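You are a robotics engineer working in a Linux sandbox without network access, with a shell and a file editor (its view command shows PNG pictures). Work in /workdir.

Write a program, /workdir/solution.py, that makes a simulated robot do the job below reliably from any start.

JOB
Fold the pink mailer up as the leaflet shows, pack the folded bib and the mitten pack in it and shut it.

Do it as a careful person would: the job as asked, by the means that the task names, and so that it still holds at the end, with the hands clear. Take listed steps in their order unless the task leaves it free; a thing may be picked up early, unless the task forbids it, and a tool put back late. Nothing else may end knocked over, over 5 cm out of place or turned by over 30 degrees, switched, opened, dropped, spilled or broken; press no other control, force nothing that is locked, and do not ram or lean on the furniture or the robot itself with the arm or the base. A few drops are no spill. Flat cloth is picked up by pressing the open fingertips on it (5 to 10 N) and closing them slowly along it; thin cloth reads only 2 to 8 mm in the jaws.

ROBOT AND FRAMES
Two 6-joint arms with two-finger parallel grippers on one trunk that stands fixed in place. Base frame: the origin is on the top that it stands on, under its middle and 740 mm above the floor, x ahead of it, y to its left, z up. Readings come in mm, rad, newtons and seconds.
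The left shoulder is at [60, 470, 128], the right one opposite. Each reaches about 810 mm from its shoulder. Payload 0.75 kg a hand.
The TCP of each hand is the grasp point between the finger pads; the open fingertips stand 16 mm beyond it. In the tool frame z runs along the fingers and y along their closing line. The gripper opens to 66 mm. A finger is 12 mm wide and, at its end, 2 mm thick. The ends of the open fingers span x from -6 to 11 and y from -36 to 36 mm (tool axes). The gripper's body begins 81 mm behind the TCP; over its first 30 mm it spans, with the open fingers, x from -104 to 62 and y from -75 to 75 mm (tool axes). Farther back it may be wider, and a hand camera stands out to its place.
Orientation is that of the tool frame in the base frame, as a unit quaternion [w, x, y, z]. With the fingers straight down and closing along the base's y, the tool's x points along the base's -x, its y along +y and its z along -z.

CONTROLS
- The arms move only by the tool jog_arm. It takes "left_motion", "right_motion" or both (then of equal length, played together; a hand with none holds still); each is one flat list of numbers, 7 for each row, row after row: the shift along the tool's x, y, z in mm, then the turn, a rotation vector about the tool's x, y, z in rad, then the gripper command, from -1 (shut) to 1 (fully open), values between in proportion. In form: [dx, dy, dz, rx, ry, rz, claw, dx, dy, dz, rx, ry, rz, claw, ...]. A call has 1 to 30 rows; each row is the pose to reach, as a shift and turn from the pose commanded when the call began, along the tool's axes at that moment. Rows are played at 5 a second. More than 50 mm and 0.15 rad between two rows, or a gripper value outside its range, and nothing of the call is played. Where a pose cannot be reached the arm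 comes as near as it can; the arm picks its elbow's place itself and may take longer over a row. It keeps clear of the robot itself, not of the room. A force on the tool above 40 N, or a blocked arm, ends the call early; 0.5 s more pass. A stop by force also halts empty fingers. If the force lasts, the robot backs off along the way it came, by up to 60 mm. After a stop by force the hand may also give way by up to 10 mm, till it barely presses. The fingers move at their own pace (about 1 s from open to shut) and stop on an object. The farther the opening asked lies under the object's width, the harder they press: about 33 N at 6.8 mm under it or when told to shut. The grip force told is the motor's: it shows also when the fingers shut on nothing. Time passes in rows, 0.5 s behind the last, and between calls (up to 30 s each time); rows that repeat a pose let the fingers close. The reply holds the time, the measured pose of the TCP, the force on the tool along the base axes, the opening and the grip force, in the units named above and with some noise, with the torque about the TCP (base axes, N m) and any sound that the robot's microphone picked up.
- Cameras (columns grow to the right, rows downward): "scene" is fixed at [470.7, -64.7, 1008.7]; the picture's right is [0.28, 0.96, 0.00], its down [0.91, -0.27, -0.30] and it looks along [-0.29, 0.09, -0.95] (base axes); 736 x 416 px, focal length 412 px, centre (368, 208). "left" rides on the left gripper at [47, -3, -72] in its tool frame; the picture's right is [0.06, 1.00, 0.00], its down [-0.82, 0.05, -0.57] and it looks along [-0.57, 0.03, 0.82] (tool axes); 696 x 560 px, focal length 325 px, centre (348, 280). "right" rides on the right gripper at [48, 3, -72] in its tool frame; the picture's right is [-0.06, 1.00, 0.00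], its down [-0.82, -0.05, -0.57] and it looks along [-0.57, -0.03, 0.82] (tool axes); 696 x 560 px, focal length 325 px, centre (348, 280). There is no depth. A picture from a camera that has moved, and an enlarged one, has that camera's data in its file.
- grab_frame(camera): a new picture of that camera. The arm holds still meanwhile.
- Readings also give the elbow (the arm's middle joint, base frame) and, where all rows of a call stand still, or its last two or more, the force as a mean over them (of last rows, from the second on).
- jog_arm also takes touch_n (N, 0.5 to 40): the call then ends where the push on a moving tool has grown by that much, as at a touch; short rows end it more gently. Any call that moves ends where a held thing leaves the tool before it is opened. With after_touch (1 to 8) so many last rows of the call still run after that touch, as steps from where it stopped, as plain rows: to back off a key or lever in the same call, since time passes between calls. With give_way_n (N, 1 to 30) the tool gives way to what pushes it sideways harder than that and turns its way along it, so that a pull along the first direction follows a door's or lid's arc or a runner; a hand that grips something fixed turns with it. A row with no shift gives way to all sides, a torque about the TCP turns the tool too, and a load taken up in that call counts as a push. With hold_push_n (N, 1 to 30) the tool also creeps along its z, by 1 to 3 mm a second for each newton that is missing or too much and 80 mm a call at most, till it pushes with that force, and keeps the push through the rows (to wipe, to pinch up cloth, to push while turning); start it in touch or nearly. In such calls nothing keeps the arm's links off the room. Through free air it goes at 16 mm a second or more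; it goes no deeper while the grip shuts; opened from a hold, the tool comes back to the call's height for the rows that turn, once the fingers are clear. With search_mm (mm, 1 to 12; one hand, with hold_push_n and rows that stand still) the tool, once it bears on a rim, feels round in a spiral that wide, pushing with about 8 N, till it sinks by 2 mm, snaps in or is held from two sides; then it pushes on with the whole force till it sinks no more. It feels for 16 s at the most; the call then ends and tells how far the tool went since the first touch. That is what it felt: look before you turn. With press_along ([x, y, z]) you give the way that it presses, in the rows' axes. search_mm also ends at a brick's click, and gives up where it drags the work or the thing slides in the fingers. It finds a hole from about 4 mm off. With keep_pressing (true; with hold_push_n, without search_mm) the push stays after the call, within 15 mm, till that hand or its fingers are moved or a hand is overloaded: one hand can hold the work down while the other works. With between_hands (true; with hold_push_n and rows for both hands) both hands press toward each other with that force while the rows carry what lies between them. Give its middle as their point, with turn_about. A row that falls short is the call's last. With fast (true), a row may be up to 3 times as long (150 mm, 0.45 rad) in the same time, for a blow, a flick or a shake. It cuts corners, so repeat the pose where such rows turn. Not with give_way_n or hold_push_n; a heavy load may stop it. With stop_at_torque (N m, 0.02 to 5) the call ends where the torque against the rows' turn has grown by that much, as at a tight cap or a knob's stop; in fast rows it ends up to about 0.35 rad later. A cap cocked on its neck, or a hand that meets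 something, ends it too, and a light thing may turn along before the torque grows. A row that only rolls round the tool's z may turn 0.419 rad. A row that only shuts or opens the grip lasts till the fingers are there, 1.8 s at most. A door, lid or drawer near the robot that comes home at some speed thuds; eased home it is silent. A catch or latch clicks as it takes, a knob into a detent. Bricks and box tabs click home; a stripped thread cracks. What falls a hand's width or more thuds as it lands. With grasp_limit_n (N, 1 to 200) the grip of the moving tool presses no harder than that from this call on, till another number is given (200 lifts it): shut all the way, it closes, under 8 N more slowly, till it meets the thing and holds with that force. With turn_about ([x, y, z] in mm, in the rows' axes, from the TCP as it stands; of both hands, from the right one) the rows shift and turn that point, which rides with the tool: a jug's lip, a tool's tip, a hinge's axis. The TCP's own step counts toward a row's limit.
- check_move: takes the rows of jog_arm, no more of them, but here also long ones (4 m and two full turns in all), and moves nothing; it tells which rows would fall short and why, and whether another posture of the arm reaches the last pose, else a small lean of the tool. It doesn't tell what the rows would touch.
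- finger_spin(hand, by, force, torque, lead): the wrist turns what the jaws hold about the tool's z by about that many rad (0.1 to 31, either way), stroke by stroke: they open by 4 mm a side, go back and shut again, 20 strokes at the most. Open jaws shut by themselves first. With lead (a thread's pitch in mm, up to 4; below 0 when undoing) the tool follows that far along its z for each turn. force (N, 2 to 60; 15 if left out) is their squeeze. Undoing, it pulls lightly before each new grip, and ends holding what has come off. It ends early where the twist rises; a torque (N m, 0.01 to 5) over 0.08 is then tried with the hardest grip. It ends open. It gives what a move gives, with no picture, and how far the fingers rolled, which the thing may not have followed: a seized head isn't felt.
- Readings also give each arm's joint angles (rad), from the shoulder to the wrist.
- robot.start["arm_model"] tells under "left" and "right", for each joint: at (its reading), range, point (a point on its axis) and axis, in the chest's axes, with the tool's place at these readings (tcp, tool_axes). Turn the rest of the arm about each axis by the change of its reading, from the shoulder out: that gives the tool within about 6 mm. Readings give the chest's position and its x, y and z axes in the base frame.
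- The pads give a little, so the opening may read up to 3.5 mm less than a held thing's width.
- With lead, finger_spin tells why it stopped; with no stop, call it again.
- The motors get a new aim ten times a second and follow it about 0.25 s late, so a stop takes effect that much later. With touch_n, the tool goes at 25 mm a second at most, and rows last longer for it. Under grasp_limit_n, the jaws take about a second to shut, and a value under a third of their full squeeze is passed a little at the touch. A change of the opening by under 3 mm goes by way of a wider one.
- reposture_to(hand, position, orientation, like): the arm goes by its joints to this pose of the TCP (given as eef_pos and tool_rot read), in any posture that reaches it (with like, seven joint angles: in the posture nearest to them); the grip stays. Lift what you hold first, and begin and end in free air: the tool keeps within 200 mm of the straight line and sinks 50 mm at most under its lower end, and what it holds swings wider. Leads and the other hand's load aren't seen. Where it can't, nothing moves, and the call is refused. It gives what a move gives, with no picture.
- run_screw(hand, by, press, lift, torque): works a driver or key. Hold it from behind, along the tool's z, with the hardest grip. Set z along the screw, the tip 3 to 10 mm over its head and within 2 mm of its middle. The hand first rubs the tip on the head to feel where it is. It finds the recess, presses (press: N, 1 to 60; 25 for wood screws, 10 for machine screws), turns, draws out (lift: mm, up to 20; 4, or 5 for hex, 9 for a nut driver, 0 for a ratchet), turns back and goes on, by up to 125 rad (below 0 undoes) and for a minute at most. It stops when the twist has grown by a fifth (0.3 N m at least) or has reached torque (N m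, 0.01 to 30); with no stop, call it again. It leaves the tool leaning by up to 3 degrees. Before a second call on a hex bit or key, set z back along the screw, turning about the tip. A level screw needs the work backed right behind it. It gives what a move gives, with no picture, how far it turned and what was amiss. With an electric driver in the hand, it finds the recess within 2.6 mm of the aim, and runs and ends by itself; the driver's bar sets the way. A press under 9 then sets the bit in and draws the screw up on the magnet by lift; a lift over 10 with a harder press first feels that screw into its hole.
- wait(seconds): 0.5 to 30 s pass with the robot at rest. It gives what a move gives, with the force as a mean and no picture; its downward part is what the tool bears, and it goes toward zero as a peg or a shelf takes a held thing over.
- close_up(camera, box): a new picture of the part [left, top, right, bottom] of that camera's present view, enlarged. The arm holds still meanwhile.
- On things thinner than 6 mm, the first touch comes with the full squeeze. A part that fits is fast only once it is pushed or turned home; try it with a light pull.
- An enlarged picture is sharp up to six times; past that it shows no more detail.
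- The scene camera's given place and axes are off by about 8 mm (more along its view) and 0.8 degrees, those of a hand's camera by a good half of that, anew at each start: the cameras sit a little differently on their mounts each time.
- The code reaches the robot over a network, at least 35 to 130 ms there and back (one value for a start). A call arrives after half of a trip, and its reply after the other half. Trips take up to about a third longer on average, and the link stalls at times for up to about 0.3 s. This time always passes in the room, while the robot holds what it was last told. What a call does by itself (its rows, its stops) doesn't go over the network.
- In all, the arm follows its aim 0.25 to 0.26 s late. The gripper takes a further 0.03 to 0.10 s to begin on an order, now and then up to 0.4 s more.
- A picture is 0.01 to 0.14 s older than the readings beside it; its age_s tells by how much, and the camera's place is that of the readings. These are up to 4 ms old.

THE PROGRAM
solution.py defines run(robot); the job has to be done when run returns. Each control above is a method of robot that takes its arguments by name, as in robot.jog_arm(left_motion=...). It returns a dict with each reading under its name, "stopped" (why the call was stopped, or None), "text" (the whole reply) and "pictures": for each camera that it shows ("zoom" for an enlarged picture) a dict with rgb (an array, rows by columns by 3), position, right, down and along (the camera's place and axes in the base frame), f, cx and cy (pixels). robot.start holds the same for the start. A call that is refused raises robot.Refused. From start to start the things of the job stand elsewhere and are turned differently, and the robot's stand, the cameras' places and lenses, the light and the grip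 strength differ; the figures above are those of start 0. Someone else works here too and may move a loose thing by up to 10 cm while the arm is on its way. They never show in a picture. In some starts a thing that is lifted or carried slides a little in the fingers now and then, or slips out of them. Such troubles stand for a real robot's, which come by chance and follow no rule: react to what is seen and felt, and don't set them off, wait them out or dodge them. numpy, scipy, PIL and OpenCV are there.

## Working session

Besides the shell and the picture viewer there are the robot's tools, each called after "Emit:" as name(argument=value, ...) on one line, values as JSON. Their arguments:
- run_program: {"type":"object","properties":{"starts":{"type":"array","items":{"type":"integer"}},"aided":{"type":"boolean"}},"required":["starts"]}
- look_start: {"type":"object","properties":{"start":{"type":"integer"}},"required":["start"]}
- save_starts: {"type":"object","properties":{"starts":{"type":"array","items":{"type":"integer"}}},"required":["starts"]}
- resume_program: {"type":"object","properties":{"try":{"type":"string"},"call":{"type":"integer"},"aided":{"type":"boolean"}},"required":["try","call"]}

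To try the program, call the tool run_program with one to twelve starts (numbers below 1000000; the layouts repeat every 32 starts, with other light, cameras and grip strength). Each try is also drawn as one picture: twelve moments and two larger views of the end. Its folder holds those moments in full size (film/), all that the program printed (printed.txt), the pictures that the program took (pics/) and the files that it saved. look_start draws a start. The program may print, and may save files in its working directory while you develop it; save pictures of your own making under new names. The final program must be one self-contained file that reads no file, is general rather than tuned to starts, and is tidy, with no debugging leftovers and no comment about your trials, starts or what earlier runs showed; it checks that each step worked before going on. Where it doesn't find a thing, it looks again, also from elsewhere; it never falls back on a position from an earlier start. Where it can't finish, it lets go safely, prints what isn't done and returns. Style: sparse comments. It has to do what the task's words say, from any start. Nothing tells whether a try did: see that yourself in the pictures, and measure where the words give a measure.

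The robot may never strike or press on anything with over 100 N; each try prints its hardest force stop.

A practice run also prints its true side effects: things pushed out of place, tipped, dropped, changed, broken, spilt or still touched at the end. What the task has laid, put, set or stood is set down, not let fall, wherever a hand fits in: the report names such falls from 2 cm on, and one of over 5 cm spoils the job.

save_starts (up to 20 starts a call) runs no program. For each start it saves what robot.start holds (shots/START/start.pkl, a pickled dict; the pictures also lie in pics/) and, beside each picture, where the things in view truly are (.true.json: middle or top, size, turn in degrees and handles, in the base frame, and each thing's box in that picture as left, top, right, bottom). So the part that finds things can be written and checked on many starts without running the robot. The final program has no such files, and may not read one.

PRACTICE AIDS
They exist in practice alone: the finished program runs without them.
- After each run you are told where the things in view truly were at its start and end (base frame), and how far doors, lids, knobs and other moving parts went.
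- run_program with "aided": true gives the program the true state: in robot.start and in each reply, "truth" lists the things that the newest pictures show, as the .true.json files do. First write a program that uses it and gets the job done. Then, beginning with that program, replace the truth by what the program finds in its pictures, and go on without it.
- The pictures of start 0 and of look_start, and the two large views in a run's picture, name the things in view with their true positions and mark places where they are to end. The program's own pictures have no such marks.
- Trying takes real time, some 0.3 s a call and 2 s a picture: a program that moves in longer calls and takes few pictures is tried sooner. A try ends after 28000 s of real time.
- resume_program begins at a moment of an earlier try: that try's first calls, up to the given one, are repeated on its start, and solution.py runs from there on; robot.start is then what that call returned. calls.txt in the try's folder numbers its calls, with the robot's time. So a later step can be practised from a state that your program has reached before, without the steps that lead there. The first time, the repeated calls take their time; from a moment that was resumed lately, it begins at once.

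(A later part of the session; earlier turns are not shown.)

```bash
cd /workdir; wc -l src/*.py dev/dbg.py dev/dry3.py; cat dev/mk.sh; cat src/a_geom.py src/b_arm.py
```

```text
  106 src/a_geom.py
  287 src/b_arm.py
  159 src/c_vision.py
   86 src/d_calib.py
  233 src/e_card.py
  141 src/e_look.py
  279 src/f_fold.py
  200 src/g_pack.py
  225 src/h_job.py
  114 dev/dbg.py
   26 dev/dry3.py
 1856 total
#!/bin/bash
# mk.sh experiment.py [state.pkl | run_dir:call:name ...]
cd /workdir
cat src/[a-y]_*.py dev/dbg.py > solution.py
e=$1; shift
python3 - "$@" >> solution.py <<'P'
import sys
a=sys.argv[1:]
if a and ':' not in a[0]: print('BLOB =',repr(open(a[0],'rb').read()))
elif a:
    B={}
    for x in a:
        d,n,f=x.split(':'); t=[float(l.split()[1]) for l in open(f'runs/{d}/calls.txt') if l.split()[0]==n][0]
        B[t]=open(f'runs/{d}/{f}.pkl','rb').read(); print('#',x,t); print(x,t,file=sys.stderr)
    print('BLOB =',repr(B))
P
cat $e >> solution.py
python3 -m py_compile solution.py
import re
from collections import defaultdict
from contextlib import suppress
from functools import partial

import cv2
import numpy as np
from scipy.optimize import least_squares
from scipy.spatial import cKDTree
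from scipy.spatial.transform import Rotation

X, Y, Z = np.eye(3)
HANDS = ("left", "right")
SIDE = {"left": 1, "right": -1}


class Failed(Exception):
    pass


class Blocked(Failed):
    pass


def vec(*v):
    return np.array(v, float)


def unit(v):
    v = np.asarray(v, float)
    return v / np.linalg.norm(v)


def expm(w):
    return cv2.Rodrigues(np.asarray(w, float).reshape(3, 1))[0]


def logm(R):
    w = 0.5 * vec(R[2, 1] - R[1, 2], R[0, 2] - R[2, 0], R[1, 0] - R[0, 1])
    s, c = np.linalg.norm(w), (np.trace(R) - 1) / 2
    if c < -0.9:
        return Rotation.from_matrix(R).as_rotvec()
    return w * (np.arctan2(s, c) / s) if s > 1e-9 else w


def rot(axis, degrees):
    return expm(unit(axis) * np.radians(degrees))


def sind(a):
    return np.sin(np.radians(a))


def cosd(a):
    return np.cos(np.radians(a))


def pose(R=np.eye(3), p=(0, 0, 0)):
    T = np.eye(4)
    T[:3, :3], T[:3, 3] = R, p
    return T


def inv(T):
    return pose(T[:3, :3].T, -T[:3, :3].T @ T[:3, 3])


def apply(T, P):
    return np.asarray(P, float) @ T[:3, :3].T + T[:3, 3]


def twist(x):
    """Pose from a shift (mm) and a turn (degrees)."""
    return pose(expm(np.radians(x[3:6])), x[:3])


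def flat(x, y, yaw):
    return pose(rot(Z, yaw), (x, y, 0))


def back(distance):
    return pose(p=(0, 0, -distance))


def yaw_of(T):
    return np.degrees(np.arctan2(T[1, 0], T[0, 0]))


def frame(z, x):
    z, x = unit(z), np.asarray(x, float)
    x = unit(x - z * (x @ z))
    return np.c_[x, np.cross(z, x), z]


def orthonormal(M):
    u, _, v = np.linalg.svd(M)
    return u @ v


def blend(A, B, t):
    R = A[:3, :3] @ expm(t * logm(A[:3, :3].T @ B[:3, :3]))
    return pose(R, A[:3, 3] + t * (B[:3, 3] - A[:3, 3]))


def apart(A, B):
    return np.linalg.norm(A[:3, 3] - B[:3, 3]), np.linalg.norm(logm(A[:3, :3].T @ B[:3, :3]))


# ---------------------------------------------------------------- arms

TIP = vec(2.5, 0, 17.0)  # middle of the fingertips in the tool frame
TURNING = [0, 1, 3, 4, 5, 6]
STIFFNESS = vec(80, 265, 227, 25, 40, 10.4) * 1000  # N mm / rad
LAG = np.radians([(0, 0.34), (0.1, 0.058), (0.105, 0.064), (0.55, 0.09), (0.5, 0.09), (0, 0.28)])
NO_PUSH = np.zeros(3)


class Arm:
    """Kinematics of one arm, with its calibration and its lag behind the command."""

    def __init__(self, hand, start):
        model, chest = start["arm_model"][hand], np.array(start["chest position"])
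        self.hand, self.side = hand, SIDE[hand]
        self.zero = np.array(model["at"])[TURNING]
        self.limits = np.array(model["range"])[TURNING]
        self.points = np.array(model["point"])[TURNING] + chest
        self.axes = np.array([unit(model["axis"][i]) for i in TURNING])
        self.home = pose(orthonormal(np.array(model["tool_axes"]).T), model["tcp"] + chest)
        self.set_errors(np.zeros(17))
        self.lag = LAG.copy()
        self.lags, self.grip = [], 1.0
        self.read(start)
        self.rebase()

    def rebase(self):
        """Estimate the command that holds the arm where it has stopped."""
        self.aim, self.heading, self.anchored = self.q, np.zeros(6), False
        self.command = self.row(self.q, NO_PUSH, self.grip)

    def set_errors(self, x):
        """Foot pose (6), joint offsets (5) and camera mount (6)."""
        foot = pose(p=self.points[0])
        self.errors = x
        self.foot = foot @ twist(x[:6]) @ inv(foot)
        self.offsets = np.radians(np.r_[0, x[6:11]])
        self.mount = twist(x[11:17])

    def chain(self, q):
        R, t, points, axes = np.eye(3), np.zeros(3), [], []
        for point, axis, angle in zip(self.points, self.axes, q - self.zero):
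            points.append(R @ point + t)
            axes.append(R @ axis)
            R = R @ expm(axis * angle)
            t = points[-1] - R @ point
        return pose(R, t) @ self.home, np.array(points), np.array(axes)

    def nominal(self, q):
        return self.chain(q)[0]

    def inverse(self, T, q):
        weight = vec(1, 1, 1, 200, 200, 200)
        for _ in range(50):
            now, points, axes = self.chain(q)
            e = np.r_[T[:3, 3] - now[:3, 3], logm(T[:3, :3] @ now[:3, :3].T)] * weight
            if np.linalg.norm(e) < 0.03:
                break
            J = np.c_[np.cross(axes, now[:3, 3] - points), axes].T * weight[:, None]
            d = np.linalg.solve(J.T @ J + 30 * np.eye(6), J.T @ e)
            q = np.clip(q + d * min(1, 0.3 / abs(d).max()), *self.limits.T)
        return q, np.linalg.norm(e)

    def tip_at(self, q):
        return self.foot @ self.nominal(q + self.offsets) @ pose(p=TIP)

    def solve(self, T, q=None):
        """Joint readings that put the fingertips truly at T, and the miss."""
        seed = (self.aim if q is None else q) + self.offsets
        q, miss = self.inverse(inv(self.foot) @ T @ pose(p=-TIP), seed)
        return q - self.offsets, miss

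    def posture(self, T, then=()):
        """Joint readings for T from which the further poses can be followed, with the forearm rolled least."""
        def roomy(q, miss):
            return miss < 1 and np.minimum(q - self.limits[:, 0], self.limits[:, 1] - q).min() > 0.08

        def leads_on(q):
            for A, B in zip((T, *then), then):
                for t in (0.25, 0.5, 0.75, 1):
                    q, miss = self.solve(blend(A, B, t), q)
                    if not roomy(q, miss):
                        return False
            return True

        found = [self.solve(T, np.r_[self.zero[:3], turn, bend, roll])
                 for turn in (0, 2, -2) for bend in (1.2, -0.9) for roll in (0, 2, -2)]
        for q in sorted((q for q, miss in found if roomy(q, miss)), key=lambda q: abs(q[3]) + (q[4] * self.aim[4] < 0) / 2):
            if leads_on(q):
                return q
        raise Failed(f"the {self.hand} hand cannot reach {np.round(T[:3, 3])}")

    def correction(self, q):
        return self.foot @ self.nominal(q + self.offsets) @ inv(self.nominal(q))

    @property
    def tip(self):
        return self.tip_at(self.q)

    @property
    def target(self):
        return self.tip_at(self.aim)

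    def read(self, reply):
        w, x, y, z = reply[self.hand + "_tool_rot"]
        self.reading = pose(Rotation.from_quat([x, y, z, w]).as_matrix(), reply[self.hand + "_eef_pos"])
        self.q = self.inverse(self.reading, np.array(reply[self.hand + "_joint angles"])[TURNING])[0]
        self.opening = reply[self.hand + "_grip_width"]
        self.force = np.array(reply[self.hand + "_wrist_force"])

    def gravity(self, q):
        T, points, axes = self.chain(q)
        masses = [(1, (points[1] + points[2]) / 2, 1.4), (2, (points[2] + points[4]) / 2, 1.0),
                  (3, points[4], 0.45), (5, T[:3, 3] - 115 * T[:3, 2], 1.0)]
        torque = np.zeros(6)
        for last, centre, mass in masses:
            lever = (centre - points[:last + 1]) * mass * 9.81e-3
            torque[:last + 1] += axes[:last + 1, 1] * lever[:, 0] - axes[:last + 1, 0] * lever[:, 1]
        return torque

    def drag(self, q):
        """What each joint's lag is made of: the weight on it, and friction that grows with that weight."""
        torque = self.gravity(q)
        return np.c_[torque, -self.heading * (1 + abs(torque) * (0, 1, 1, 0, 0, 0))]

    def learn_lag(self):
        """Fit sag and friction to the lags seen after moves through free air."""
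        self.lags.append((self.drag(self.q), abs(self.heading) > 0.99, self.q - self.inverse(self.command, self.q)[0]))
        drag, moved, lag = map(np.array, zip(*self.lags[-40:]))
        for j, trust in enumerate((1.5, 6, 6, 3, 2, 2)):
            A, b = np.r_[drag[moved[:, j], j], np.eye(2) * trust], np.r_[lag[moved[:, j], j], LAG[j] * trust]
            self.lag[j] = np.linalg.lstsq(A, b, rcond=None)[0]

    def jacobian(self, q):
        T, points, axes = self.chain(q)
        return self.foot[:3, :3] @ np.cross(axes, apply(T, TIP) - points).T

    def row(self, q, push, grip):
        """Take q as the next aim and give the commanded pose that leads there and pushes so."""
        self.heading = np.clip(self.heading + (q - self.aim) / np.radians(0.05), -1, 1)
        self.aim, self.push, self.grip = q, push, grip
        lead = push @ self.jacobian(q) / STIFFNESS - (self.drag(q) * self.lag).sum(1)
        return self.nominal(np.clip(q + lead, *self.limits.T))


def grip_for(opening):
    return min(1.0, opening / 33 - 1)


class Step:
    """A fingertip pose to reach, the push to give there and the grip command."""

    def __init__(self, T, push=NO_PUSH, grip=None):
        self.T, self.push, self.grip = T, np.asarray(push, float), grip


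class Rig:
    """Moves both hands along true fingertip poses."""

    def __init__(self, robot):
        self.robot = robot
        self.arms = {hand: Arm(hand, robot.start) for hand in HANDS}
        self.reply, self.clicks = robot.start, 0

    def __getitem__(self, hand):
        return self.arms[hand]

    def take(self, reply):
        self.reply = reply
        self.clicks += reply["text"].count("click")
        for arm in self.arms.values():
            arm.read(reply)

    def picture(self, camera, box=None):
        if box is None:
            return self.robot.grab_frame(camera=camera)["pictures"][camera]
        return self.robot.close_up(camera=camera, box=[int(v) for v in box])["pictures"]["zoom"]

    def anchor(self, hand, q=None):
        """Go by the joints to a posture; this also makes the command known, from which rows count."""
        arm = self[hand]
        q = arm.aim if q is None else q
        before, T = (arm.aim, arm.heading), arm.row(q, NO_PUSH, arm.grip)
        x, y, z, w = Rotation.from_matrix(T[:3, :3]).as_quat().tolist()
        try:
            self.take(self.robot.reposture_to(hand=hand, position=T[:3, 3].tolist(), orientation=[w, x, y, z],
                                              like=np.insert(q, 2, 0).tolist()))
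        except self.robot.Refused:
            arm.aim, arm.heading = before
            raise
        if self.reply["stopped"]:
            arm.rebase()
            raise Blocked("an arm was stopped on its way")
        arm.command, arm.anchored = T, True

    def play(self, tracks, hold=1, **options):
        """Run lists of (joints, push, grip); tells whether they ran to their end."""
        count = max(map(len, tracks.values())) + hold
        for first in range(0, count, 30):
            motions, last = {}, {}
            for hand, track in tracks.items():
                arm, rows = self[hand], []
                for i in range(first, min(count, first + 30)):
                    last[hand] = arm.row(*track[min(i, len(track) - 1)])
                    step = inv(arm.command) @ last[hand]
                    rows += [*step[:3, 3], *logm(step[:3, :3]), arm.grip]
                motions[hand + "_motion"] = [float(v) for v in rows]
            self.take(self.robot.jog_arm(**motions, **options))
            for hand in tracks:
                self[hand].command = last[hand]
            if self.reply["stopped"] or "out of reach" in self.reply["text"]:
                rest = {hand: [(arm.aim, arm.push, arm.grip)] for hand, arm in self.arms.items()}
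                for arm in self.arms.values():
                    arm.rebase()
                slip = re.search(r"row (\d+).*left the tool", self.reply["stopped"] or "")
                if slip:
                    row = max(first + int(slip[1]) - 2, 0)
                    rest.update({hand: track[min(row, len(track) - 1):] for hand, track in tracks.items()})
                    if all(np.less(apart(self[hand].tip, self[hand].tip_at(rest[hand][0][0])), (25, 0.1)).all() for hand in tracks):
                        return self.play(rest, hold, **options)
                return False
        return True

    def move(self, speed=100, hold=1, options={}, **paths):
        """Straight lines through the given steps or poses, at speed mm/s."""
        tracks = {hand: [] for hand in paths}
        now = {hand: (self[hand].target, self[hand].aim, self[hand].push, self[hand].grip) for hand in paths}
        turn = min(0.1, 0.03 + speed / 1000)
        for i in range(max(map(len, paths.values()))):
            goals = {hand: path[min(i, len(path) - 1)] for hand, path in paths.items()}
            goals = {hand: goal if isinstance(goal, Step) else Step(goal) for hand, goal in goals.items()}
            count = 1
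            for hand, goal in goals.items():
                shift, angle = apart(now[hand][0], goal.T)
                rise = np.linalg.norm(goal.push - now[hand][2])
                count = max(count, int(max(shift / (speed / 5), angle / turn, rise / 1.5) + 0.99))
            for hand, goal in goals.items():
                T, q, push, grip = now[hand]
                grip = grip if goal.grip is None else goal.grip
                for t in np.arange(1, count + 1) / count:
                    q, miss = self[hand].solve(blend(T, goal.T, t), q)
                    if miss > 3:
                        raise Failed(f"the {hand} hand cannot reach {np.round(goal.T[:3, 3])}")
                    tracks[hand].append((q, push + (goal.push - push) * t, grip))
                now[hand] = goal.T, q, goal.push, grip
        return self.play(tracks, hold, **options)

    def allows(self, hand, first, *then):
        """Asks whether the arm keeps clear of the robot on the way to a pose and through the further ones."""
        arm, rows = self[hand], []
        try:
            goal = arm.posture(first, then)
        except Failed:
            return False
        for q in [arm.aim + (goal - arm.aim) * t for t in np.linspace(0.1, 1, 10)] + [arm.solve(T, goal)[0] for T in then]:
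            step = inv(arm.command) @ arm.nominal(q)
            rows += [*step[:3, 3], *logm(step[:3, :3]), 1]
        return "short" not in self.robot.check_move(**{hand + "_motion": [float(v) for v in rows]})["text"]

    def grip(self, hand, opening, **options):
        arm = self[hand]
        self.play({hand: [(arm.aim, arm.push, grip_for(opening))]}, hold=2 + int(abs(arm.opening - opening) / 14), **options)
        return arm.opening

    def swing(self, goals, grips={}):
        """Through free air, by the joints."""
        count = 1
        for hand, q in goals.items():
            arm = self[hand]
            if q[4] * arm.aim[4] < 0.05:
                self.anchor(hand, q + (arm.aim - q) * min(1, 0.02 / (abs(arm.aim - q).max() + 1e-6)))
            way = [arm.nominal(arm.aim + (q - arm.aim) * t) for t in np.linspace(0, 1, 9)]
            for A, B in zip(way, way[1:]):
                d, a = apart(A, B)
                count = max(count, int(8 * max(d / 36, a / 0.115)) + 1)
        shares = np.r_[np.arange(1, count) / count, 1 - 0.3 / count, 1]
        if not self.play({hand: [(self[hand].aim + (q - self[hand].aim) * t, NO_PUSH, grips.get(hand, self[hand].grip))
                                 for t in shares] for hand, q in goals.items()}, hold=2):
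            raise Blocked("an arm was stopped on its way")
        for hand in goals:
            if self[hand].anchored:
                self[hand].learn_lag()
            else:
                with suppress(self.robot.Refused):
                    self.anchor(hand)
```

```bash
cd /workdir; cat src/e_card.py src/e_look.py
```

```text
# ---------------------------------------------------------------- the mailer

HINGE, SKIN = 1.3, 1.2  # height of the creases' axes and half the card's thickness


def both_sides(half):
    return half + [(x, -y) for x, y in half[::-1]]


PACKS = {"bib": vec(100, 52, 18), "mitten pack": vec(85, 50, 18)}
ENDS = {1: "front", -1: "back"}
BASE = both_sides([(-54, 88.3), (54, 88.3)])
WALL = both_sides([(54, 85), (117, 85)])
EAR = [(57.7, 85), (57.7, 131), (61.6, 135), (99.2, 135), (113.5, 110), (115, 85)]
OUTER = [(-55.5, 88.3), (-55.5, 151.2), (55.5, 151.2), (55.5, 88.3)]
TOP = [(-51, 151.2), (-51, 158.1), (51, 158.1), (51, 151.2)]
INNER = [(-51, 158.1), (-48.3, 219.7), (48.3, 219.7), (51, 158.1)]
LID = both_sides([(116.7, 77), (222.5, 77)])
WING = [(120, 77.2), (125, 95), (140.4, 113.8), (164.8, 131.5), (197, 131.7), (216.5, 77.2)]
FLAP = both_sides([(222.5, 73), (262, 72), (276, 63), (279.7, 52)])


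def crease_x(x, angle):
    c, s = cosd(angle), sind(angle)
    return vec((c, 0, -s, x - c * x + s * HINGE), (0, 1, 0, 0), (s, 0, c, HINGE - s * x - c * HINGE), (0, 0, 0, 1))


def crease_y(y, angle):
    c, s = cosd(angle), sind(angle)
    return vec((1, 0, 0, 0), (0, c, -s, y - c * y + s * HINGE), (0, s, c, HINGE - s * y - c * HINGE), (0, 0, 0, 1))


def wall(angle):
    return crease_x(54, angle)


def ear(wall_angle, angle):
    return wall(wall_angle) @ crease_y(84.9, angle)


def mirror(end, side):
    return np.diag([end, side, 1, 1.0])


def panels(angles):
    """Pose and outline of every panel in the mailer's axes, each named as its crease is."""
    lid = mirror(-1, 1) @ wall(angles["back"]) @ crease_x(116.7, angles["lid"])
    found = {"base": (np.eye(4), BASE), "lid": (lid, LID), "flap": (lid @ crease_x(222.5, angles["flap"]), FLAP)}
    for end, name in ENDS.items():
        found[name] = mirror(end, 1) @ wall(angles[name]), WALL
    for hand, side in SIDE.items():
        for end, name in ENDS.items():
            found[f"{hand} {name} ear"] = mirror(end, side) @ ear(angles[name], angles[f"{hand} {name} ear"]), EAR
        found[f"{hand} wing"] = lid @ mirror(1, side) @ crease_y(77.2, angles[f"{hand} wing"]), WING
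        T = mirror(1, side)
        for name, outline in (("outer", OUTER), ("top", TOP), ("inner", INNER)):
            T = T @ crease_y(outline[0][1], angles[f"{hand} {name}"])
            found[f"{hand} {name}"] = T, outline
    return found


def inside(outline, points):
    corners = np.array(outline, "f4")
    return np.array([cv2.pointPolygonTest(corners, (float(x), float(y)), False) >= 0 for x, y in points[:, :2]])


def fingertip(R, point, finger=NO_PUSH, opening=66):
    """Pose with the inner edge of one fingertip at a point: that of the finger lying toward a direction."""
    return pose(R, vec(*point) - R[:, 1] * np.sign(R[:, 1] @ finger) * (opening + 1.2) / 2)


def hull(near, far, step=12):
    """Points on a tapering block between two rectangles (x0, x1, y0, y1, z)."""
    sizes = np.maximum(abs(np.diff(near))[:3], abs(np.diff(far))[:3])[::2]
    u, v, w = np.meshgrid(*[np.linspace(0, 1, int(size / step) + 2) for size in (*sizes, near[4] - far[4])])
    u, v, w = (t[(u % 1 == 0) | (v % 1 == 0) | (w % 1 == 0)] for t in (u, v, w))
    x0, x1, y0, y1, z = np.outer(near, 1 - w) + np.outer(far, w)
    return np.c_[x0 + u * (x1 - x0), y0 + v * (y1 - y0), z]


JAW = np.r_[hull((-5.5, 5.5, 0, 2, 0), (-34.5, 25.5, 5, 30, -70)), hull((-34, 26, 5, 30, -77), (-33, 28, 0, 36, -98))]
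BODY = np.concatenate([hull((*box, front), (*box, back)) for *box, front, back in (
    (-31, 26, -75, 75, -98, -128), (27, 60, -22, 22, -82, -128), (-107, -30, -30, 30, -117, -159),
    (-41, 36, -38, 38, -128, -232))])


def hand_points(T, opening):
    jaw = JAW + (0, opening / 2, 0)
    return apply(T, np.r_[jaw, jaw * (1, -1, 1), BODY])


def park(job, *hands):
    for hand in sorted(hands, key=lambda hand: job.rig[hand].aim[4] < 0):
        arm = job.rig[hand]
        if abs(arm.aim - parked(arm)).max() > 0.02:
            travel(job, hand, arm.tip_at(parked(arm)), 66)


def card_points(job):
    clouds = []
    for T, outline in panels(job.angles).values():
        (x0, y0), (x1, y1) = np.min(outline, 0), np.max(outline, 0)
        points = hull((x0, x1, y0, y1, HINGE), (x0, x1, y0, y1, HINGE), 7)
        clouds.append(apply(job.base @ T, points[inside(outline, points)]))
    return np.concatenate(clouds)


def things_points(job):
    clouds = [card_points(job)]
    for name, T in job.packs.items():
        x, y, z = PACKS[name] / 2
        clouds.append(apply(T, hull((-x, x, -y, y, 2 * z), (-x, x, -y, y, 2 * z))))
    return np.concatenate(clouds)


def fixture_gap(P):
    """Distance of points from the robot's post and the feet of its arms."""
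    gaps = [np.maximum(np.hypot(P[:, 0] - x, abs(P[:, 1]) - y) - radius, P[:, 2] - top) for x, y, radius, top in (
        (0, 0, 22, 2000), (0, 0, 50, 105), (60, 470, 104, 18), (60, 470, 62, 190))]
    return np.min(gaps)


def travel(job, hand, T, opening, then=(), wide=False):
    """Take a hand to a pose through free air, round the things, the robot's post and the other hand."""
    arm, other = job.rig[hand], job.rig[HANDS[hand == "left"]]
    obstacles = cKDTree(np.r_[things_points(job), hand_points(other.tip, other.opening)])

    def clearance(q, sink=0):
        P = np.concatenate([hand_points(arm.tip_at(q), w) for w in {round(arm.opening), opening}]) - sink * Z
        return min(obstacles.query(P, distance_upper_bound=25)[0].min(), fixture_gap(P), P[:, 2].min() - 2, 22)

    def along(a, b):
        count = int(abs(b - a) @ (0.5, 0.5, 0.5, 0.2, 0.25, 0.1) * 60) + 2
        sinks = (0, min(50, 12 * abs(b - a).max() ** 2)) if a[4] * b[4] < 0.05 else (0,)  # the hand may sink while its wrist turns over
        return min(clearance(a + (b - a) * t, sink) for t in np.linspace(0, 1, count) for sink in sinks)

    def aside(q, out, up):
        q, miss = arm.solve(pose(p=(0, out * arm.side, up)) @ arm.tip_at(q), q)
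        return [q] if miss < 1 else []

    def detours():
        if not wide:
            yield []
        for shift in ((0, 50), (60, 50), (0, 120), (90, 110), (0, 220), (160, 170))[5 * wide:]:
            first, last = aside(start, *shift), aside(goal, *shift)
            yield from (first, last, first + last)[2 * wide:]

    start, goal = arm.aim, arm.posture(T, then)
    enough, best = min(clearance(start), clearance(goal), 16) - 2, (-np.inf, None)
    for detour in detours():
        way = [start, *detour, goal]
        best = max(best, (min(map(along, way, way[1:])), way), key=lambda option: option[0])
        if best[0] >= enough:
            break
    if best[0] < max(enough, 5): note(job.rig, "TIGHT", hand, np.r_[best[0], enough])
    try:
        for q in best[1][1:]:
            job.rig.swing({hand: q}, {hand: grip_for(opening)})
    except (job.robot.Refused, Blocked):
        if wide:
            raise Failed(f"the {hand} arm finds no way")
        travel(job, hand, T, opening, then, wide=True)


CLAMP, MID_CLAMP = pose(leaning(90, 25), (54, -30, 32)), pose(leaning(90, 20), (54, 12, 34))
CLAMP_PUSH = -7 * Z


class Corner:
    """The mailer's axes mirrored so that the chosen end lies at +x and the chosen hand's side at +y."""

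    def __init__(self, job, hand, end=1):
        self.job, self.rig, self.hand, self.end = job, job.rig, hand, end
        self.other = HANDS[hand == "left"]
        self.mirror, self.flip = mirror(end, SIDE[hand]), mirror(1, end * SIDE[hand])

    def world(self, T):
        return self.job.base @ self.mirror @ T @ self.flip

    def local(self, T):
        return self.mirror @ inv(self.job.base) @ T @ self.flip

    def step(self, T, push=NO_PUSH, opening=None, base=None):
        axes = (self.job.base if base is None else base) @ self.mirror
        return Step(axes @ T @ self.flip, axes[:3, :3] @ push, None if opening is None else grip_for(opening))

    def axis(self, direction):
        return (self.job.base @ self.mirror)[:3, :3] @ direction

    def both(self, speed, paths, hold=1):
        if not self.rig.move(speed, hold, **paths):
            raise Failed("a hand met something")

    def move(self, speed, *steps, hand=None, hold=1):
        self.both(speed, {hand or self.hand: [s if isinstance(s, Step) else self.step(s) for s in steps]}, hold)

    def go(self, T, opening, then=(), hand=None):
        then = [step.T if isinstance(step, Step) else self.world(step) for step in then]
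        travel(self.job, hand or self.hand, self.world(T), opening, then)

    @property
    def seat(self):
        return self.local(self.rig[self.other].target)

    def pinch(self, hand):
        if not 1 < self.rig.grip(hand, 0) < 4.5:
            raise Failed(f"the {hand} hand missed the card")

    def hold(self, R, x, y, force):
        """The other hand presses the card onto the table."""
        T = pose(R, (x, y, 3.5))
        self.go(T @ back(25), 0, [T], hand=self.other)
        self.move(110, T @ back(14), hand=self.other)
        self.move(40, T, self.step(T, -force * Z), hand=self.other)

    def let_go(self):
        self.move(110, self.seat, self.seat @ back(25), hand=self.other)

    def clamp(self, stand, seat=CLAMP):
        """The other hand grips the front wall, draws the mailer to a place and presses it onto the table."""
        self.go(seat @ back(50), 44, [seat], hand=self.other)
        self.move(80, seat, hand=self.other)
        self.pinch(self.other); note(self.rig, "clamped", self.other)
        self.job.base, self.job.angles["front"] = stand, 90
        self.move(60, seat, self.step(seat, CLAMP_PUSH), hand=self.other)

    def unclamp(self):
        self.move(60, self.seat, hand=self.other)
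        self.rig.grip(self.other, 40)
        self.move(110, self.seat @ back(50), hand=self.other)
        self.job.angles["front"] = 86


# ---------------------------------------------------------------- seeing the mailer

CREASES = [name for name in panels(defaultdict(float)) if name != "base"]
LAYERS = {name: vec(*[[(x, y, HINGE + z, 1) for x, y in outline] for z in (-SKIN, 0, SKIN)])
          for name, (_, outline) in panels(defaultdict(float)).items()}
MIDDLES = {name: layers[1].mean(0) for name, layers in LAYERS.items()}
STATE = ["x", "y", "yaw"] + CREASES
STEPS = vec(4, 4, 2, *[4 if name in ("back", "lid") else 8 for name in CREASES])
LEAST = vec(*[-2 if name.split()[-1] in ("front", "back", "outer", "top", "inner") else -np.inf for name in STATE])
# The creases of each part, and the angles to try them from.
PARTS = {"front": (["front"], [0, 20, 40, 60, 84]), "back": (["back", "lid"], [(a, 0) for a in (0, 20, 40, 60, 82)]),
         "flap": (["flap"], [0, 30, 58]),
         "lid": (["lid", "flap"], [(0, 58), (20, 62), (35, 68), (50, 68), (62, 68), (62, 110), (75, 103), (80, 50), (90, 90)]),
         **{f"{hand} {part}": ([f"{hand} {part}"], [-10, 15, 40, 65, 92])
            for hand in HANDS for part in ("front ear", "back ear", "wing")},
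         **{f"{hand} side": ([f"{hand} {part}" for part in ("outer", "top", "inner")],
                             [(0, 0, 0), (0, 0, 25), (20, 0, 0), (45, 0, 0), (48, 45, 10), (48, 54, 40), (48, 46, 64), (90, 86, 94)])
            for hand in HANDS}}


def climb(score, x, steps, rounds):
    """Raise a score by trying ever smaller steps."""
    x, best = np.array(x, float), score(x)
    for scale in 0.5 ** np.arange(rounds):
        for _ in range(8):
            before = best
            for step in steps * scale:
                for trial in (x + step, x - step):
                    value = score(trial)
                    if value > best:
                        x, best = trial, value
                        break
            if best < before + 0.05:
                break
    return x, best


class Evidence:
    """What a picture tells, pixel by pixel, for the card's faces and for its dashed cut edges."""

    def __init__(self, picture, camera, middle, grain):
        per_mm = picture["f"] / apply(inv(camera), middle)[2]
        scale = 1 / (per_mm * grain)
        lens = vec((picture["f"], 0, picture["cx"] - 0.5 / scale), (0, picture["f"], picture["cy"] - 0.5 / scale), (0, 0, 1 / scale))
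        self.eye, self.projection, self.area = camera[:3, 3], lens @ inv(camera)[:3], grain ** 2 / 100

        rgb = cv2.GaussianBlur(picture["rgb"].astype("f4"), (0, 0), 0.8)
        pink = np.clip((magenta(rgb) / (rgb.sum(2) + 40) - 0.035) / 0.04, 0, 1)
        light = np.percentile(rgb[..., 0][pink > 0.5], 90) if pink.max() > 0.5 else 200
        ground = ((rgb[..., 0] - rgb[..., 2]) / (rgb.sum(2) + 40) > 0.11) | (rgb[..., 1] > 0.55 * light)
        grey, window = picture["rgb"][..., 1].astype("f4"), np.ones((max(3, int(4 * per_mm) | 1),) * 2)
        spots = [cv2.blur(cv2.morphologyEx(grey, kind, window), window.shape) for kind in (cv2.MORPH_TOPHAT, cv2.MORPH_BLACKHAT)]
        dashed = np.clip((np.minimum(*spots) / light - 0.025) / 0.06, 0, 1) * cv2.dilate(pink, window, iterations=2)
        face = (pink - (1 - pink) * ground) * (1 - dashed)
        self.face, dashed = (cv2.resize(v.astype("f4"), None, fx=scale, fy=scale, interpolation=cv2.INTER_AREA) for v in (face, dashed))
        self.edge = 3 * cv2.GaussianBlur(dashed, (0, 0), 1.0)

    def outlines(self, x):
        """Each panel's distance, and the pixels of its far face, its middle and its near face."""
        base = flat(*x[:3])
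        for name, (T, _) in panels(dict(zip(CREASES, x[3:]))).items():
            T = base @ T
            uv, way = LAYERS[name] @ (self.projection @ T).T, self.eye - T[:3] @ MIDDLES[name]
            yield way @ way, (uv[..., :2] / uv[..., 2:])[::1 if way @ T[:3, 2] > 0 else -1]

    def draw(self, x):
        """The mailer's faces as 1 and its cut edges as 2."""
        canvas = np.zeros(self.face.shape, "u1")
        for _, layers in sorted(self.outlines(x), key=lambda part: -part[0]):
            for value, polygon in zip((2, 2, 1), (layers * 8 + 0.5).astype("i4")):
                cv2.fillPoly(canvas, [polygon], value, shift=3)
        return canvas

    def score(self, x, edges=1):
        """The area in square centimetres that bears out such a mailer, less that which speaks against it."""
        canvas = self.draw(x)
        return self.area * (cv2.copyTo(self.face, canvas).sum() + edges * cv2.copyTo(self.edge, canvas & 2).sum())

    def agreement(self, x):
        """Pink under the mailer, against that with the pink beside it and the ground at its rim."""
        covered, window = np.minimum(self.draw(x), 1), np.ones((25, 25))
        pink, rim = self.face > 0.5, covered > cv2.erode(covered, window)
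        return (pink * covered).sum() / ((pink * cv2.dilate(covered, window)).sum() + (rim & (self.face < -0.5)).sum() + 1)

    def steps(self, x, free):
        """Changes of each free number alone, and with the creases making up for it in the picture."""
        def corners(x):
            return np.concatenate([layers[1] for _, layers in self.outlines(x)]).ravel()

        plain, coupled = np.diag(STEPS)[free], []
        J = vec(*[corners(x + step) - corners(x) for step in plain]).T
        for i in range(len(free)):
            rest = [k for k in range(3, len(free)) if k != i]
            made_up = np.linalg.solve(J[:, rest].T @ J[:, rest] + 6 * np.eye(len(rest)), J[:, rest].T @ J[:, i])
            if np.linalg.norm(made_up) > 0.2:
                coupled.append(plain[i] - made_up @ plain[rest])
        return vec(*plain, *coupled)


def fit_mailer(picture, camera, expected, doubts, held):
    """Pose and crease angles as listed in STATE, and the share of the seen area that bears them out."""
    coarse, fine = (Evidence(picture, camera, (*expected[:2], 30), grain) for grain in (2.0, 1.0))
    loose = {name for part in doubts for name in PARTS[part][0]}
    loose.update(*[PARTS[end][0] for end in ENDS.values() if expected[STATE.index(end)] > 20])
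    free = [i for i, name in enumerate(STATE) if i < 3 or name in loose]

    def judged(evidence, edges=1):
        def score(x):
            off = ((x - expected) / STEPS) ** 2
            return evidence.score(x, edges) - 0.6 * np.log1p(off / 1.7).sum() - 0.5 * held * off[:3].sum() - 99 * (x < LEAST).any()
        return score

    shifts = np.zeros((5, len(STATE)))
    shifts[:, :3] = vec((20, 0, 0), (0, 20, 0), (0, 0, 8), (14, 0, 6), (14, 0, -6)) @ rot(Z, expected[2]).T
    x, _ = climb(judged(coarse, 0), expected, shifts, 5)
    x, best = climb(judged(coarse), x, coarse.steps(x, free), 2)
    for part in doubts:
        own = [STATE.index(name) for name in PARTS[part][0]]
        for angles in PARTS[part][1]:
            trial = x.copy()
            trial[own] = angles
            if abs(trial - x).max() > 12 and judged(coarse)(trial) > best - 25:
                x, best = max((x, best), climb(judged(coarse), trial, np.diag(STEPS)[own], 2), key=lambda fit: fit[1])
    x, _ = climb(judged(fine), x, fine.steps(x, free), 4)
    return x, fine.agreement(x)


def look(job, *doubts, hand=None):
    """Bring up to date the mailer's pose and the angles of the given parts; tells how far it has moved."""
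    before, held = job.base, any(arm.push.any() for arm in job.rig.arms.values())
    expected = np.r_[before[:2, 3], yaw_of(before), [job.angles[name] for name in CREASES]]
    for margin in (30, 60, 60, 160):
        x, agreement = fit_mailer(*(job.view(hand) if hand else job.close_view(margin)), expected, doubts, held or bool(hand))
        settled = (abs(x - expected)[:3] < (8, 8, 4)).all() and (held or agreement > 0.9)
        expected[:3], job.base = x[:3], before if hand else flat(*x[:3])
        if settled:
            break
    job.angles.update(zip(CREASES, x[3:])); looked(job, before, expected, doubts, agreement)
    return apart(before, job.base)[0]
```

```bash
cd /workdir; cat src/f_fold.py
```

```text
# ---------------------------------------------------------------- folding

STANDING = 15  # from this angle on, the fingers get round the ear of a wall without help


def pry(c, x, edge, length, lift):
    """Lift a flat flap by pushing on its edge toward its crease and carrying that edge upward."""
    arm, holder = c.rig[c.hand], c.rig[c.other]

    def at(y, z):
        return fingertip(leaning(-90, 20, 90), (x, y, z), -Z)

    def braced(step, force):
        return {c.hand: [step], c.other: [Step(held.T, held.push + force * c.axis(Y))]}

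    held = Step(holder.target, holder.push)
    c.go(at(edge + 12, 25), 66)
    c.move(40, at(edge + 8, 7), c.step(at(edge + 6, 1.5), -3 * Z), c.step(at(edge + 2, 1.5), vec(0, -3, -4)))
    c.both(15, braced(c.step(at(edge, 1.5), vec(0, -12, -4)), 3))
    c.both(15, braced(c.step(at(edge - 1, 1), -13 * Y), 5))
    start = c.local(arm.tip)[:3, 3] - at(0, 0)[:3, 3]
    note(c.rig, "pry", c.hand, start)

    def arc(a):
        out = vec(0, cosd(a), sind(a))
        return c.step(at(*(start + length * (out - Y))[1:]), -13 * out)

    c.move(15, arc(0), arc(6), hold=0)
    c.move(35, *[arc(a) for a in np.linspace(6, lift, 6)])
    note(c.rig, "pried", c.hand)
    c.job.robot.wait(seconds=1.5)
    end = c.local(arm.target)
    c.both(50, braced(c.step(end), 0))
    c.move(70, pose(p=(0, 10, 5)) @ end, pose(p=(0, edge + 12 - start[1] + length * (1 - cosd(lift)), 5)) @ end)


def ear_grip(angle, bend=None, skew=23, spot=(87, 104)):
    """Fingers on an ear from its free end; it bends as its wall turns, which keeps the hand off the table."""
    bend = np.interp(angle, (0, 45, 90, 120, 150), (41, 35, 5, -12, -28)) if bend is None else bend
    return ear(angle, bend) @ pose(frame((-sind(skew), -cosd(skew), 0), -X), (*spot, HINGE))


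def turning(c, base, angle):
    return c.step(ear_grip(angle), -np.interp(angle, (0, 90, 150), (2, 3, 8)) * Z, base=base)


def under_ear(y, z):
    return fingertip(ear_grip(0, skew=0)[:3, :3], (80, y, z), -Z, 36)


def ear_way(c, stand):
    return [c.world(under_ear(156, 26)), c.world(ear_grip(0)), *[turning(c, stand, a).T for a in (0, 75, 150)]]


def pinch_ear(c, stand, lifted=None):
    """Pass a finger under a raised ear and shut; the other hand may lift the blank for that."""
    first, *then = ear_way(c, stand)
    travel(c.job, c.hand, first, 36, then)
    if lifted:
        c.move(60, lifted[0], hand=c.other)
    c.move(50, under_ear(150, 6), under_ear(145, 4.5))
    c.move(35, under_ear(118, 4.5), ear_grip(0))
    if lifted:
        c.move(50, *lifted[1:], hand=c.other)
    c.pinch(c.hand); note(c.rig, "pinched", c.hand)


def pinch_standing_ear(c, stand):
    grip = ear_grip(c.job.angles[ENDS[c.end]])
    c.go(grip @ back(55), 44, [grip, turning(c, stand, 75), turning(c, stand, 150)])
    c.move(60, grip)
    c.pinch(c.hand); note(c.rig, "pinched standing", c.hand)


def roll_wall(c, stand, top=146):
    """With an ear in the fingers: draw the mailer to a place, overfold the wall and set it upright."""
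    job, start = c.job, c.job.base
    angle = job.angles[ENDS[c.end]] * (job.angles[ENDS[c.end]] >= STANDING)
    c.move(60, *[turning(c, blend(start, stand, t), angle) for t in (0.25, 0.5, 0.75, 1)])
    job.base, job.angles[ENDS[c.end]], job.angles[f"{c.hand} {ENDS[c.end]} ear"] = stand, 83, 0
    c.move(60, *[turning(c, stand, a) for a in np.linspace(angle + 10, top, 15)], hold=20); note(c.rig, "rolled", c.hand)
    c.move(60, *[turning(c, stand, a) for a in np.linspace(top, 84, 7)])
    c.move(40, ear_grip(84))
    c.rig.grip(c.hand, 30)
    c.move(80, ear_grip(84) @ back(60))


def fold_ear(c):
    """One finger sweeps an ear round its crease, then both squeeze it against its wall."""
    panel, R = wall(c.job.angles[ENDS[c.end]]), frame((-sind(27), -cosd(27), 0), -X)

    def at(y, depth):
        return fingertip(wall(90)[:3, :3] @ R, (apply(panel, (79, y, depth))[0], y, 26), -X)

    def straddle(opening):
        return wall(max(87, c.job.angles[ENDS[c.end]])) @ pose(R, (84, 64, opening / 2 + 0.5))

    # Pushed low and far out, or else the wall gives way and jams the ear on the table.
    sweep = [c.step(at(86.5 + 41 * cosd(a), 41 * sind(a) - 1), -vec(cosd(a), sind(a), 0) * a / 40) for a in range(15, 121, 15)]
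    c.go(at(123, -24) @ back(32), 66, [at(123, -24), straddle(11)])
    c.move(70, at(123, -24), at(125, -4))
    c.move(35, *sweep)
    c.move(50, straddle(11))
    c.rig.grip(c.hand, 11)
    c.job.robot.wait(seconds=4)
    note(c.rig, "squeezed", c.hand)
    c.rig.grip(c.hand, 42)
    c.move(50, straddle(44), straddle(44) @ back(35))
    c.move(90, straddle(44) @ back(85))
    c.job.angles[f"{c.hand} {ENDS[c.end]} ear"] = 90


def raise_side(c):
    """The holding hand tips the mailer up so that a finger gets under the side wall and can crease it."""
    def at(y, z, lean):
        return fingertip(leaning(-90, lean, 90), (20, y, z), -Z)

    def arc(a):
        return c.step(at(89.5 + 108 * cosd(a), HINGE + 108 * sind(a), np.interp(a, (25, 90), (58, 25))), vec(0, -sind(a), cosd(a)))

    seat = c.seat
    lifted = crease_y(-220, 2) @ crease_x(-54, 10) @ crease_x(54, -8) @ seat
    c.go(at(245, 25, 58), 66, [at(200, 6, 58), arc(45), arc(90)])
    c.both(60, {c.hand: [c.step(at(238, 6, 58))], c.other: [c.step(lifted)]})
    note(c.rig, "lifted", c.other)
    c.move(60, at(199, 6, 58))
    c.both(50, {c.hand: [arc(12), arc(20)], c.other: [c.step(seat), c.step(seat, CLAMP_PUSH)]})
    note(c.rig, "under", c.hand)
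    c.move(70, *map(arc, range(30, 91, 10)), hold=12)
    note(c.rig, "raised", c.hand)
    c.move(100, *[Step(arc(a).T) for a in (75, 60, 45, 34)], at(250, 50, 45))
    c.job.angles[c.hand + " outer"] = 45
    note(c.rig, "off", c.hand)


def right_back_wall(c):
    """The holding hand goes over to the back ear on its own side and presses it down, which sets that wall upright."""
    def on_ear(angle):
        return mirror(-1, -1) @ wall(angle) @ pose(frame((-cosd(30), 0, -sind(30)), -Z), (90, 84.5, 25))

    c.unclamp()
    c.go(on_ear(81) @ back(50), 34, [on_ear(81), on_ear(91)], hand=c.other)
    c.move(70, on_ear(81), hand=c.other)
    c.pinch(c.other)
    c.move(40, c.step(on_ear(91), CLAMP_PUSH), hand=c.other, hold=3); note(c.rig, "upright", c.other)
    c.job.angles["back"] = 91


def roll_side(c, first):
    """One finger rolls the inner wall over the ears while the other backs the outer wall."""
    def at(y, z, lean, opening=66, push=(0, 0), finger=-Y):
        return c.step(fingertip(leaning(-90, lean, 90), (17, y, z), finger, opening), vec(0, *push), opening)

    creases, seat = PARTS[c.hand + " side"][0], c.seat
    over = [at(88 - (46 + a / 15) * sind(a), 65 + (46 + a / 15) * cosd(a), 31, push=(-2 * cosd(a), -2 * sind(a)))
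            for a in range(15, 91, 15)]
    if sum(c.job.angles[name] for name in creases[1:]) < 60:
        start, *rise = [at(90 + r * cosd(a), HINGE + r * sind(a), 32, push=(-a / 90 * (r < 120), 0))
                        for r, a in ((130, 28), (108, 34), (108, 48), (108, 62), (108, 76), (108, 90))]
    else:  # the wall has been rolled before and has sprung open
        start, *rise = [at(*way, finger=Y) for way in ((175, 46, 64), (127, 23, 64), (117, 32, 62), (104, 38, 48), (91, 37, 35))]
        over = over[-1:]
    hook = [at(35, 52, 24, 64, (0, -2)), at(39, 38, 17, 56, (0, -2)), at(47, 27, 9, 45, (0, -1))]
    # The tabs ride up on the floor before they reach their slots, so the inner finger rises.
    home = [at(56, 22, 3, 35), at(64, 20, 0, 26), at(71, 22, 5, 19), at(76, 23, 6, 13), at(80, 23, 3, 9)]
    c.go(c.local(start.T), 66, rise + over + hook + home)
    # With the front wall leaning out, its ear props the side wall's top and keeps the tabs high.
    c.both(80, {c.hand: rise, c.other: [c.step(crease_x(54, -8) @ seat, CLAMP_PUSH)]})
    c.move(45, *over, hold=5); note(c.rig, "over", c.hand)
    c.move(35, *hook, *home, hold=3); note(c.rig, "home", c.hand)
    if c.rig[c.hand].opening > 15:
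        c.job.angles.update(zip(creases, (48, 54, 40)))
        c.move(50, at(60, 30, 5, 40), at(42, 60, 28), at(42, 90, 35), at(100, 100, 60))
        raise Failed("the inner wall jammed")
    c.job.angles.update(zip(creases, (90, 86, 94)))
    c.move(40, c.step(seat, CLAMP_PUSH), hand=c.other)
    if first:
        right_back_wall(c)
    c.rig.grip(c.hand, 0, grasp_limit_n=10); note(c.rig, "pinched", c.hand)
    c.move(60, at(84, 23, 0, 0, (0, -10)), at(84, 14, 0, 0, (0, -22)), hold=5); note(c.rig, "pressed", c.hand)
    c.move(100, at(84, max(c.local(c.rig[c.hand].tip)[2, 3], 4), 0, 0, (0, -6))); note(c.rig, "eased", c.hand)
    c.rig.grip(c.hand, 30, grasp_limit_n=200); note(c.rig, "opened", c.hand)
    c.move(90, at(70, 72, 0, 30), pose(p=(15, 10, 25)) @ c.local(at(70, 72, 0, 30).T)); note(c.rig, "left it", c.hand)


def seat_side(c):
    """Press on the rolled wall's top till its tabs click into the floor."""
    top = pose(rot(Y, 11) @ leaning(-90, 7, 180), (14, 83, 67))
    c.go(pose(p=30 * Z) @ top, 4, [top])
    c.move(50, top)
    c.move(60, c.step(top, -22 * Z), hold=6); note(c.rig, "seated", c.hand)
    c.move(90, top, pose(p=40 * Z) @ top)


def lid_of(c):
    return wall(c.job.angles["back"]) @ crease_x(116.7, c.job.angles["lid"])


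def crease_flap(c, top=104):
    """Pinch the tuck flap by its side and turn it about its crease."""
    def at(angle):
        return lid_of(c) @ crease_x(222.5, angle) @ pose(frame((-sind(15), -cosd(15), 0), -X), (254, 50, HINGE))

    start, rest = c.job.angles["flap"], 0.6 * (top - 10)
    c.go(at(start) @ back(50), 50, [at(start), at(top / 2), at(top)])
    c.move(90, at(start))
    c.pinch(c.hand); note(c.rig, "pinched", c.hand)
    c.move(70, *map(at, np.linspace(start, top, 8)), hold=15); note(c.rig, "turned", c.hand)
    c.move(70, *map(at, np.linspace(top, rest, 4)))
    c.rig.grip(c.hand, 30)
    c.move(100, at(rest) @ back(95))
    c.job.angles["flap"] = rest


def fold_wing(c):
    """One finger sweeps a wing round its crease, then both squeeze it against the lid."""
    lid, R = lid_of(c), frame((-sind(15), -cosd(15), 0), -X)

    def at(y, depth, push=NO_PUSH):
        return c.step(lid @ fingertip(R, (168, y, depth), Z), lid[:3, :3] @ push)

    def straddle(opening):
        return lid @ pose(R, (168, 50, opening / 2 + 0.5))

    # The lid gives way at first, and comes back as the push turns.
    sweep = [at(121, 12, 1.5 * Z), at(119, 32, 2.5 * Z), at(110, 44, vec(0, -1.5, 2)), at(96, 48, vec(0, -2, 1)),
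             at(80, 46, vec(0, -2.5, 0)), at(64, 41, vec(0, -2.5, -1)), at(52, 35, vec(0, -2, -1.5))]
    c.go(c.local(at(121, -22).T) @ back(35), 66, [at(121, -22), straddle(11)])
    c.move(70, at(121, -22), at(121, -4))
    c.move(35, *sweep)
    c.move(50, straddle(11))
    c.rig.grip(c.hand, 11)
    c.job.robot.wait(seconds=4)
    note(c.rig, "squeezed", c.hand)
    c.rig.grip(c.hand, 42)
    c.move(50, straddle(44), straddle(44) @ back(35))
    c.move(90, straddle(44) @ back(85))
    c.job.angles[c.hand + " wing"] = 92


def shut_lid(c):
    """The front finger steers the flap behind the front wall while the rear one drives the lid home."""
    def lid_at(angle):
        return mirror(-1, 1) @ wall(89) @ crease_x(116.7, angle)

    def touch(panel, x, finger, lean, opening, push, off=0):
        point = apply(panel, (x, -30, -off)) + 2.4 * rot(Y, lean)[:, 2]
        return c.step(fingertip(rot(Y, lean) @ leaning(-90, 28, 180), point, finger, opening), push, opening)

    def on_flap(lid, flap, lean, opening, on_flap=0, on_lid=0, off=0):
        panel = lid_at(lid) @ crease_x(222.5, flap)
        return touch(panel, 260, X, lean, opening, on_flap * panel[:3, 2] + on_lid * lid_at(lid)[:3, 2], off)

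    def on_lid(lid, lean, force=0, off=0):
        return touch(lid_at(lid), 182, -X, lean, 46, force * lid_at(lid)[:3, 2], off)

    lid, flap = c.job.angles["lid"] + c.job.angles["back"] - 89, c.job.angles["flap"]
    steer = [on_flap(max(a, lid + 6), max(b, flap + 8), *rest) for a, b, *rest in (
        (8, 60, 5, 64, 1.5), (18, 78, 2, 64, 2), (30, 94, -4, 64, 2.5, 0.5), (38, 106, -4, 52, 3, 2), (46, 114, 4, 46, 3, 3),
        (54, 118, 11, 46, 3, 3), (61, 118, 18, 46, 3, 3), (67, 115, 26, 46, 2.5, 3))]
    press = [on_lid(*way) for way in ((71, 14, 5), (78, 0, 6), (86, -8, 6), (93, -10, 8)) if way[0] > lid or way[0] > 90]
    if lid > 60 and flap > 85:
        start, opening, way = on_lid(lid, 0, off=30), 46, [on_lid(lid, 0)] + press
    else:
        start, opening, way = on_flap(lid, flap, 5, 64, off=22), 64, [on_flap(lid, flap, 5, 64)] + steer + press
    rim = pose(leaning(90, 45, 90), (0, -85, 65.5))
    c.go(pose(p=(0, -15, 25)) @ rim, 0, [rim], hand=c.other)
    c.move(40, rim, c.step(rim, -16 * Z), hand=c.other); note(c.rig, "rim", c.other)
    c.go(c.local(start.T), opening, way)
    for step in way:
        c.move(40, step); note(c.rig, "steered", c.hand)
        if apart(c.rig[c.hand].tip, step.T)[0] > 16:
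            raise Failed("the lid is caught")
    c.move(40, way[-1], hold=20); note(c.rig, "pressed", c.hand)
    c.move(60, on_lid(93, -10), on_lid(92, -10, off=40))
    c.move(60, rim, pose(p=(0, -15, 25)) @ rim, hand=c.other)
    c.job.angles.update(back=90, lid=90, flap=90)
```

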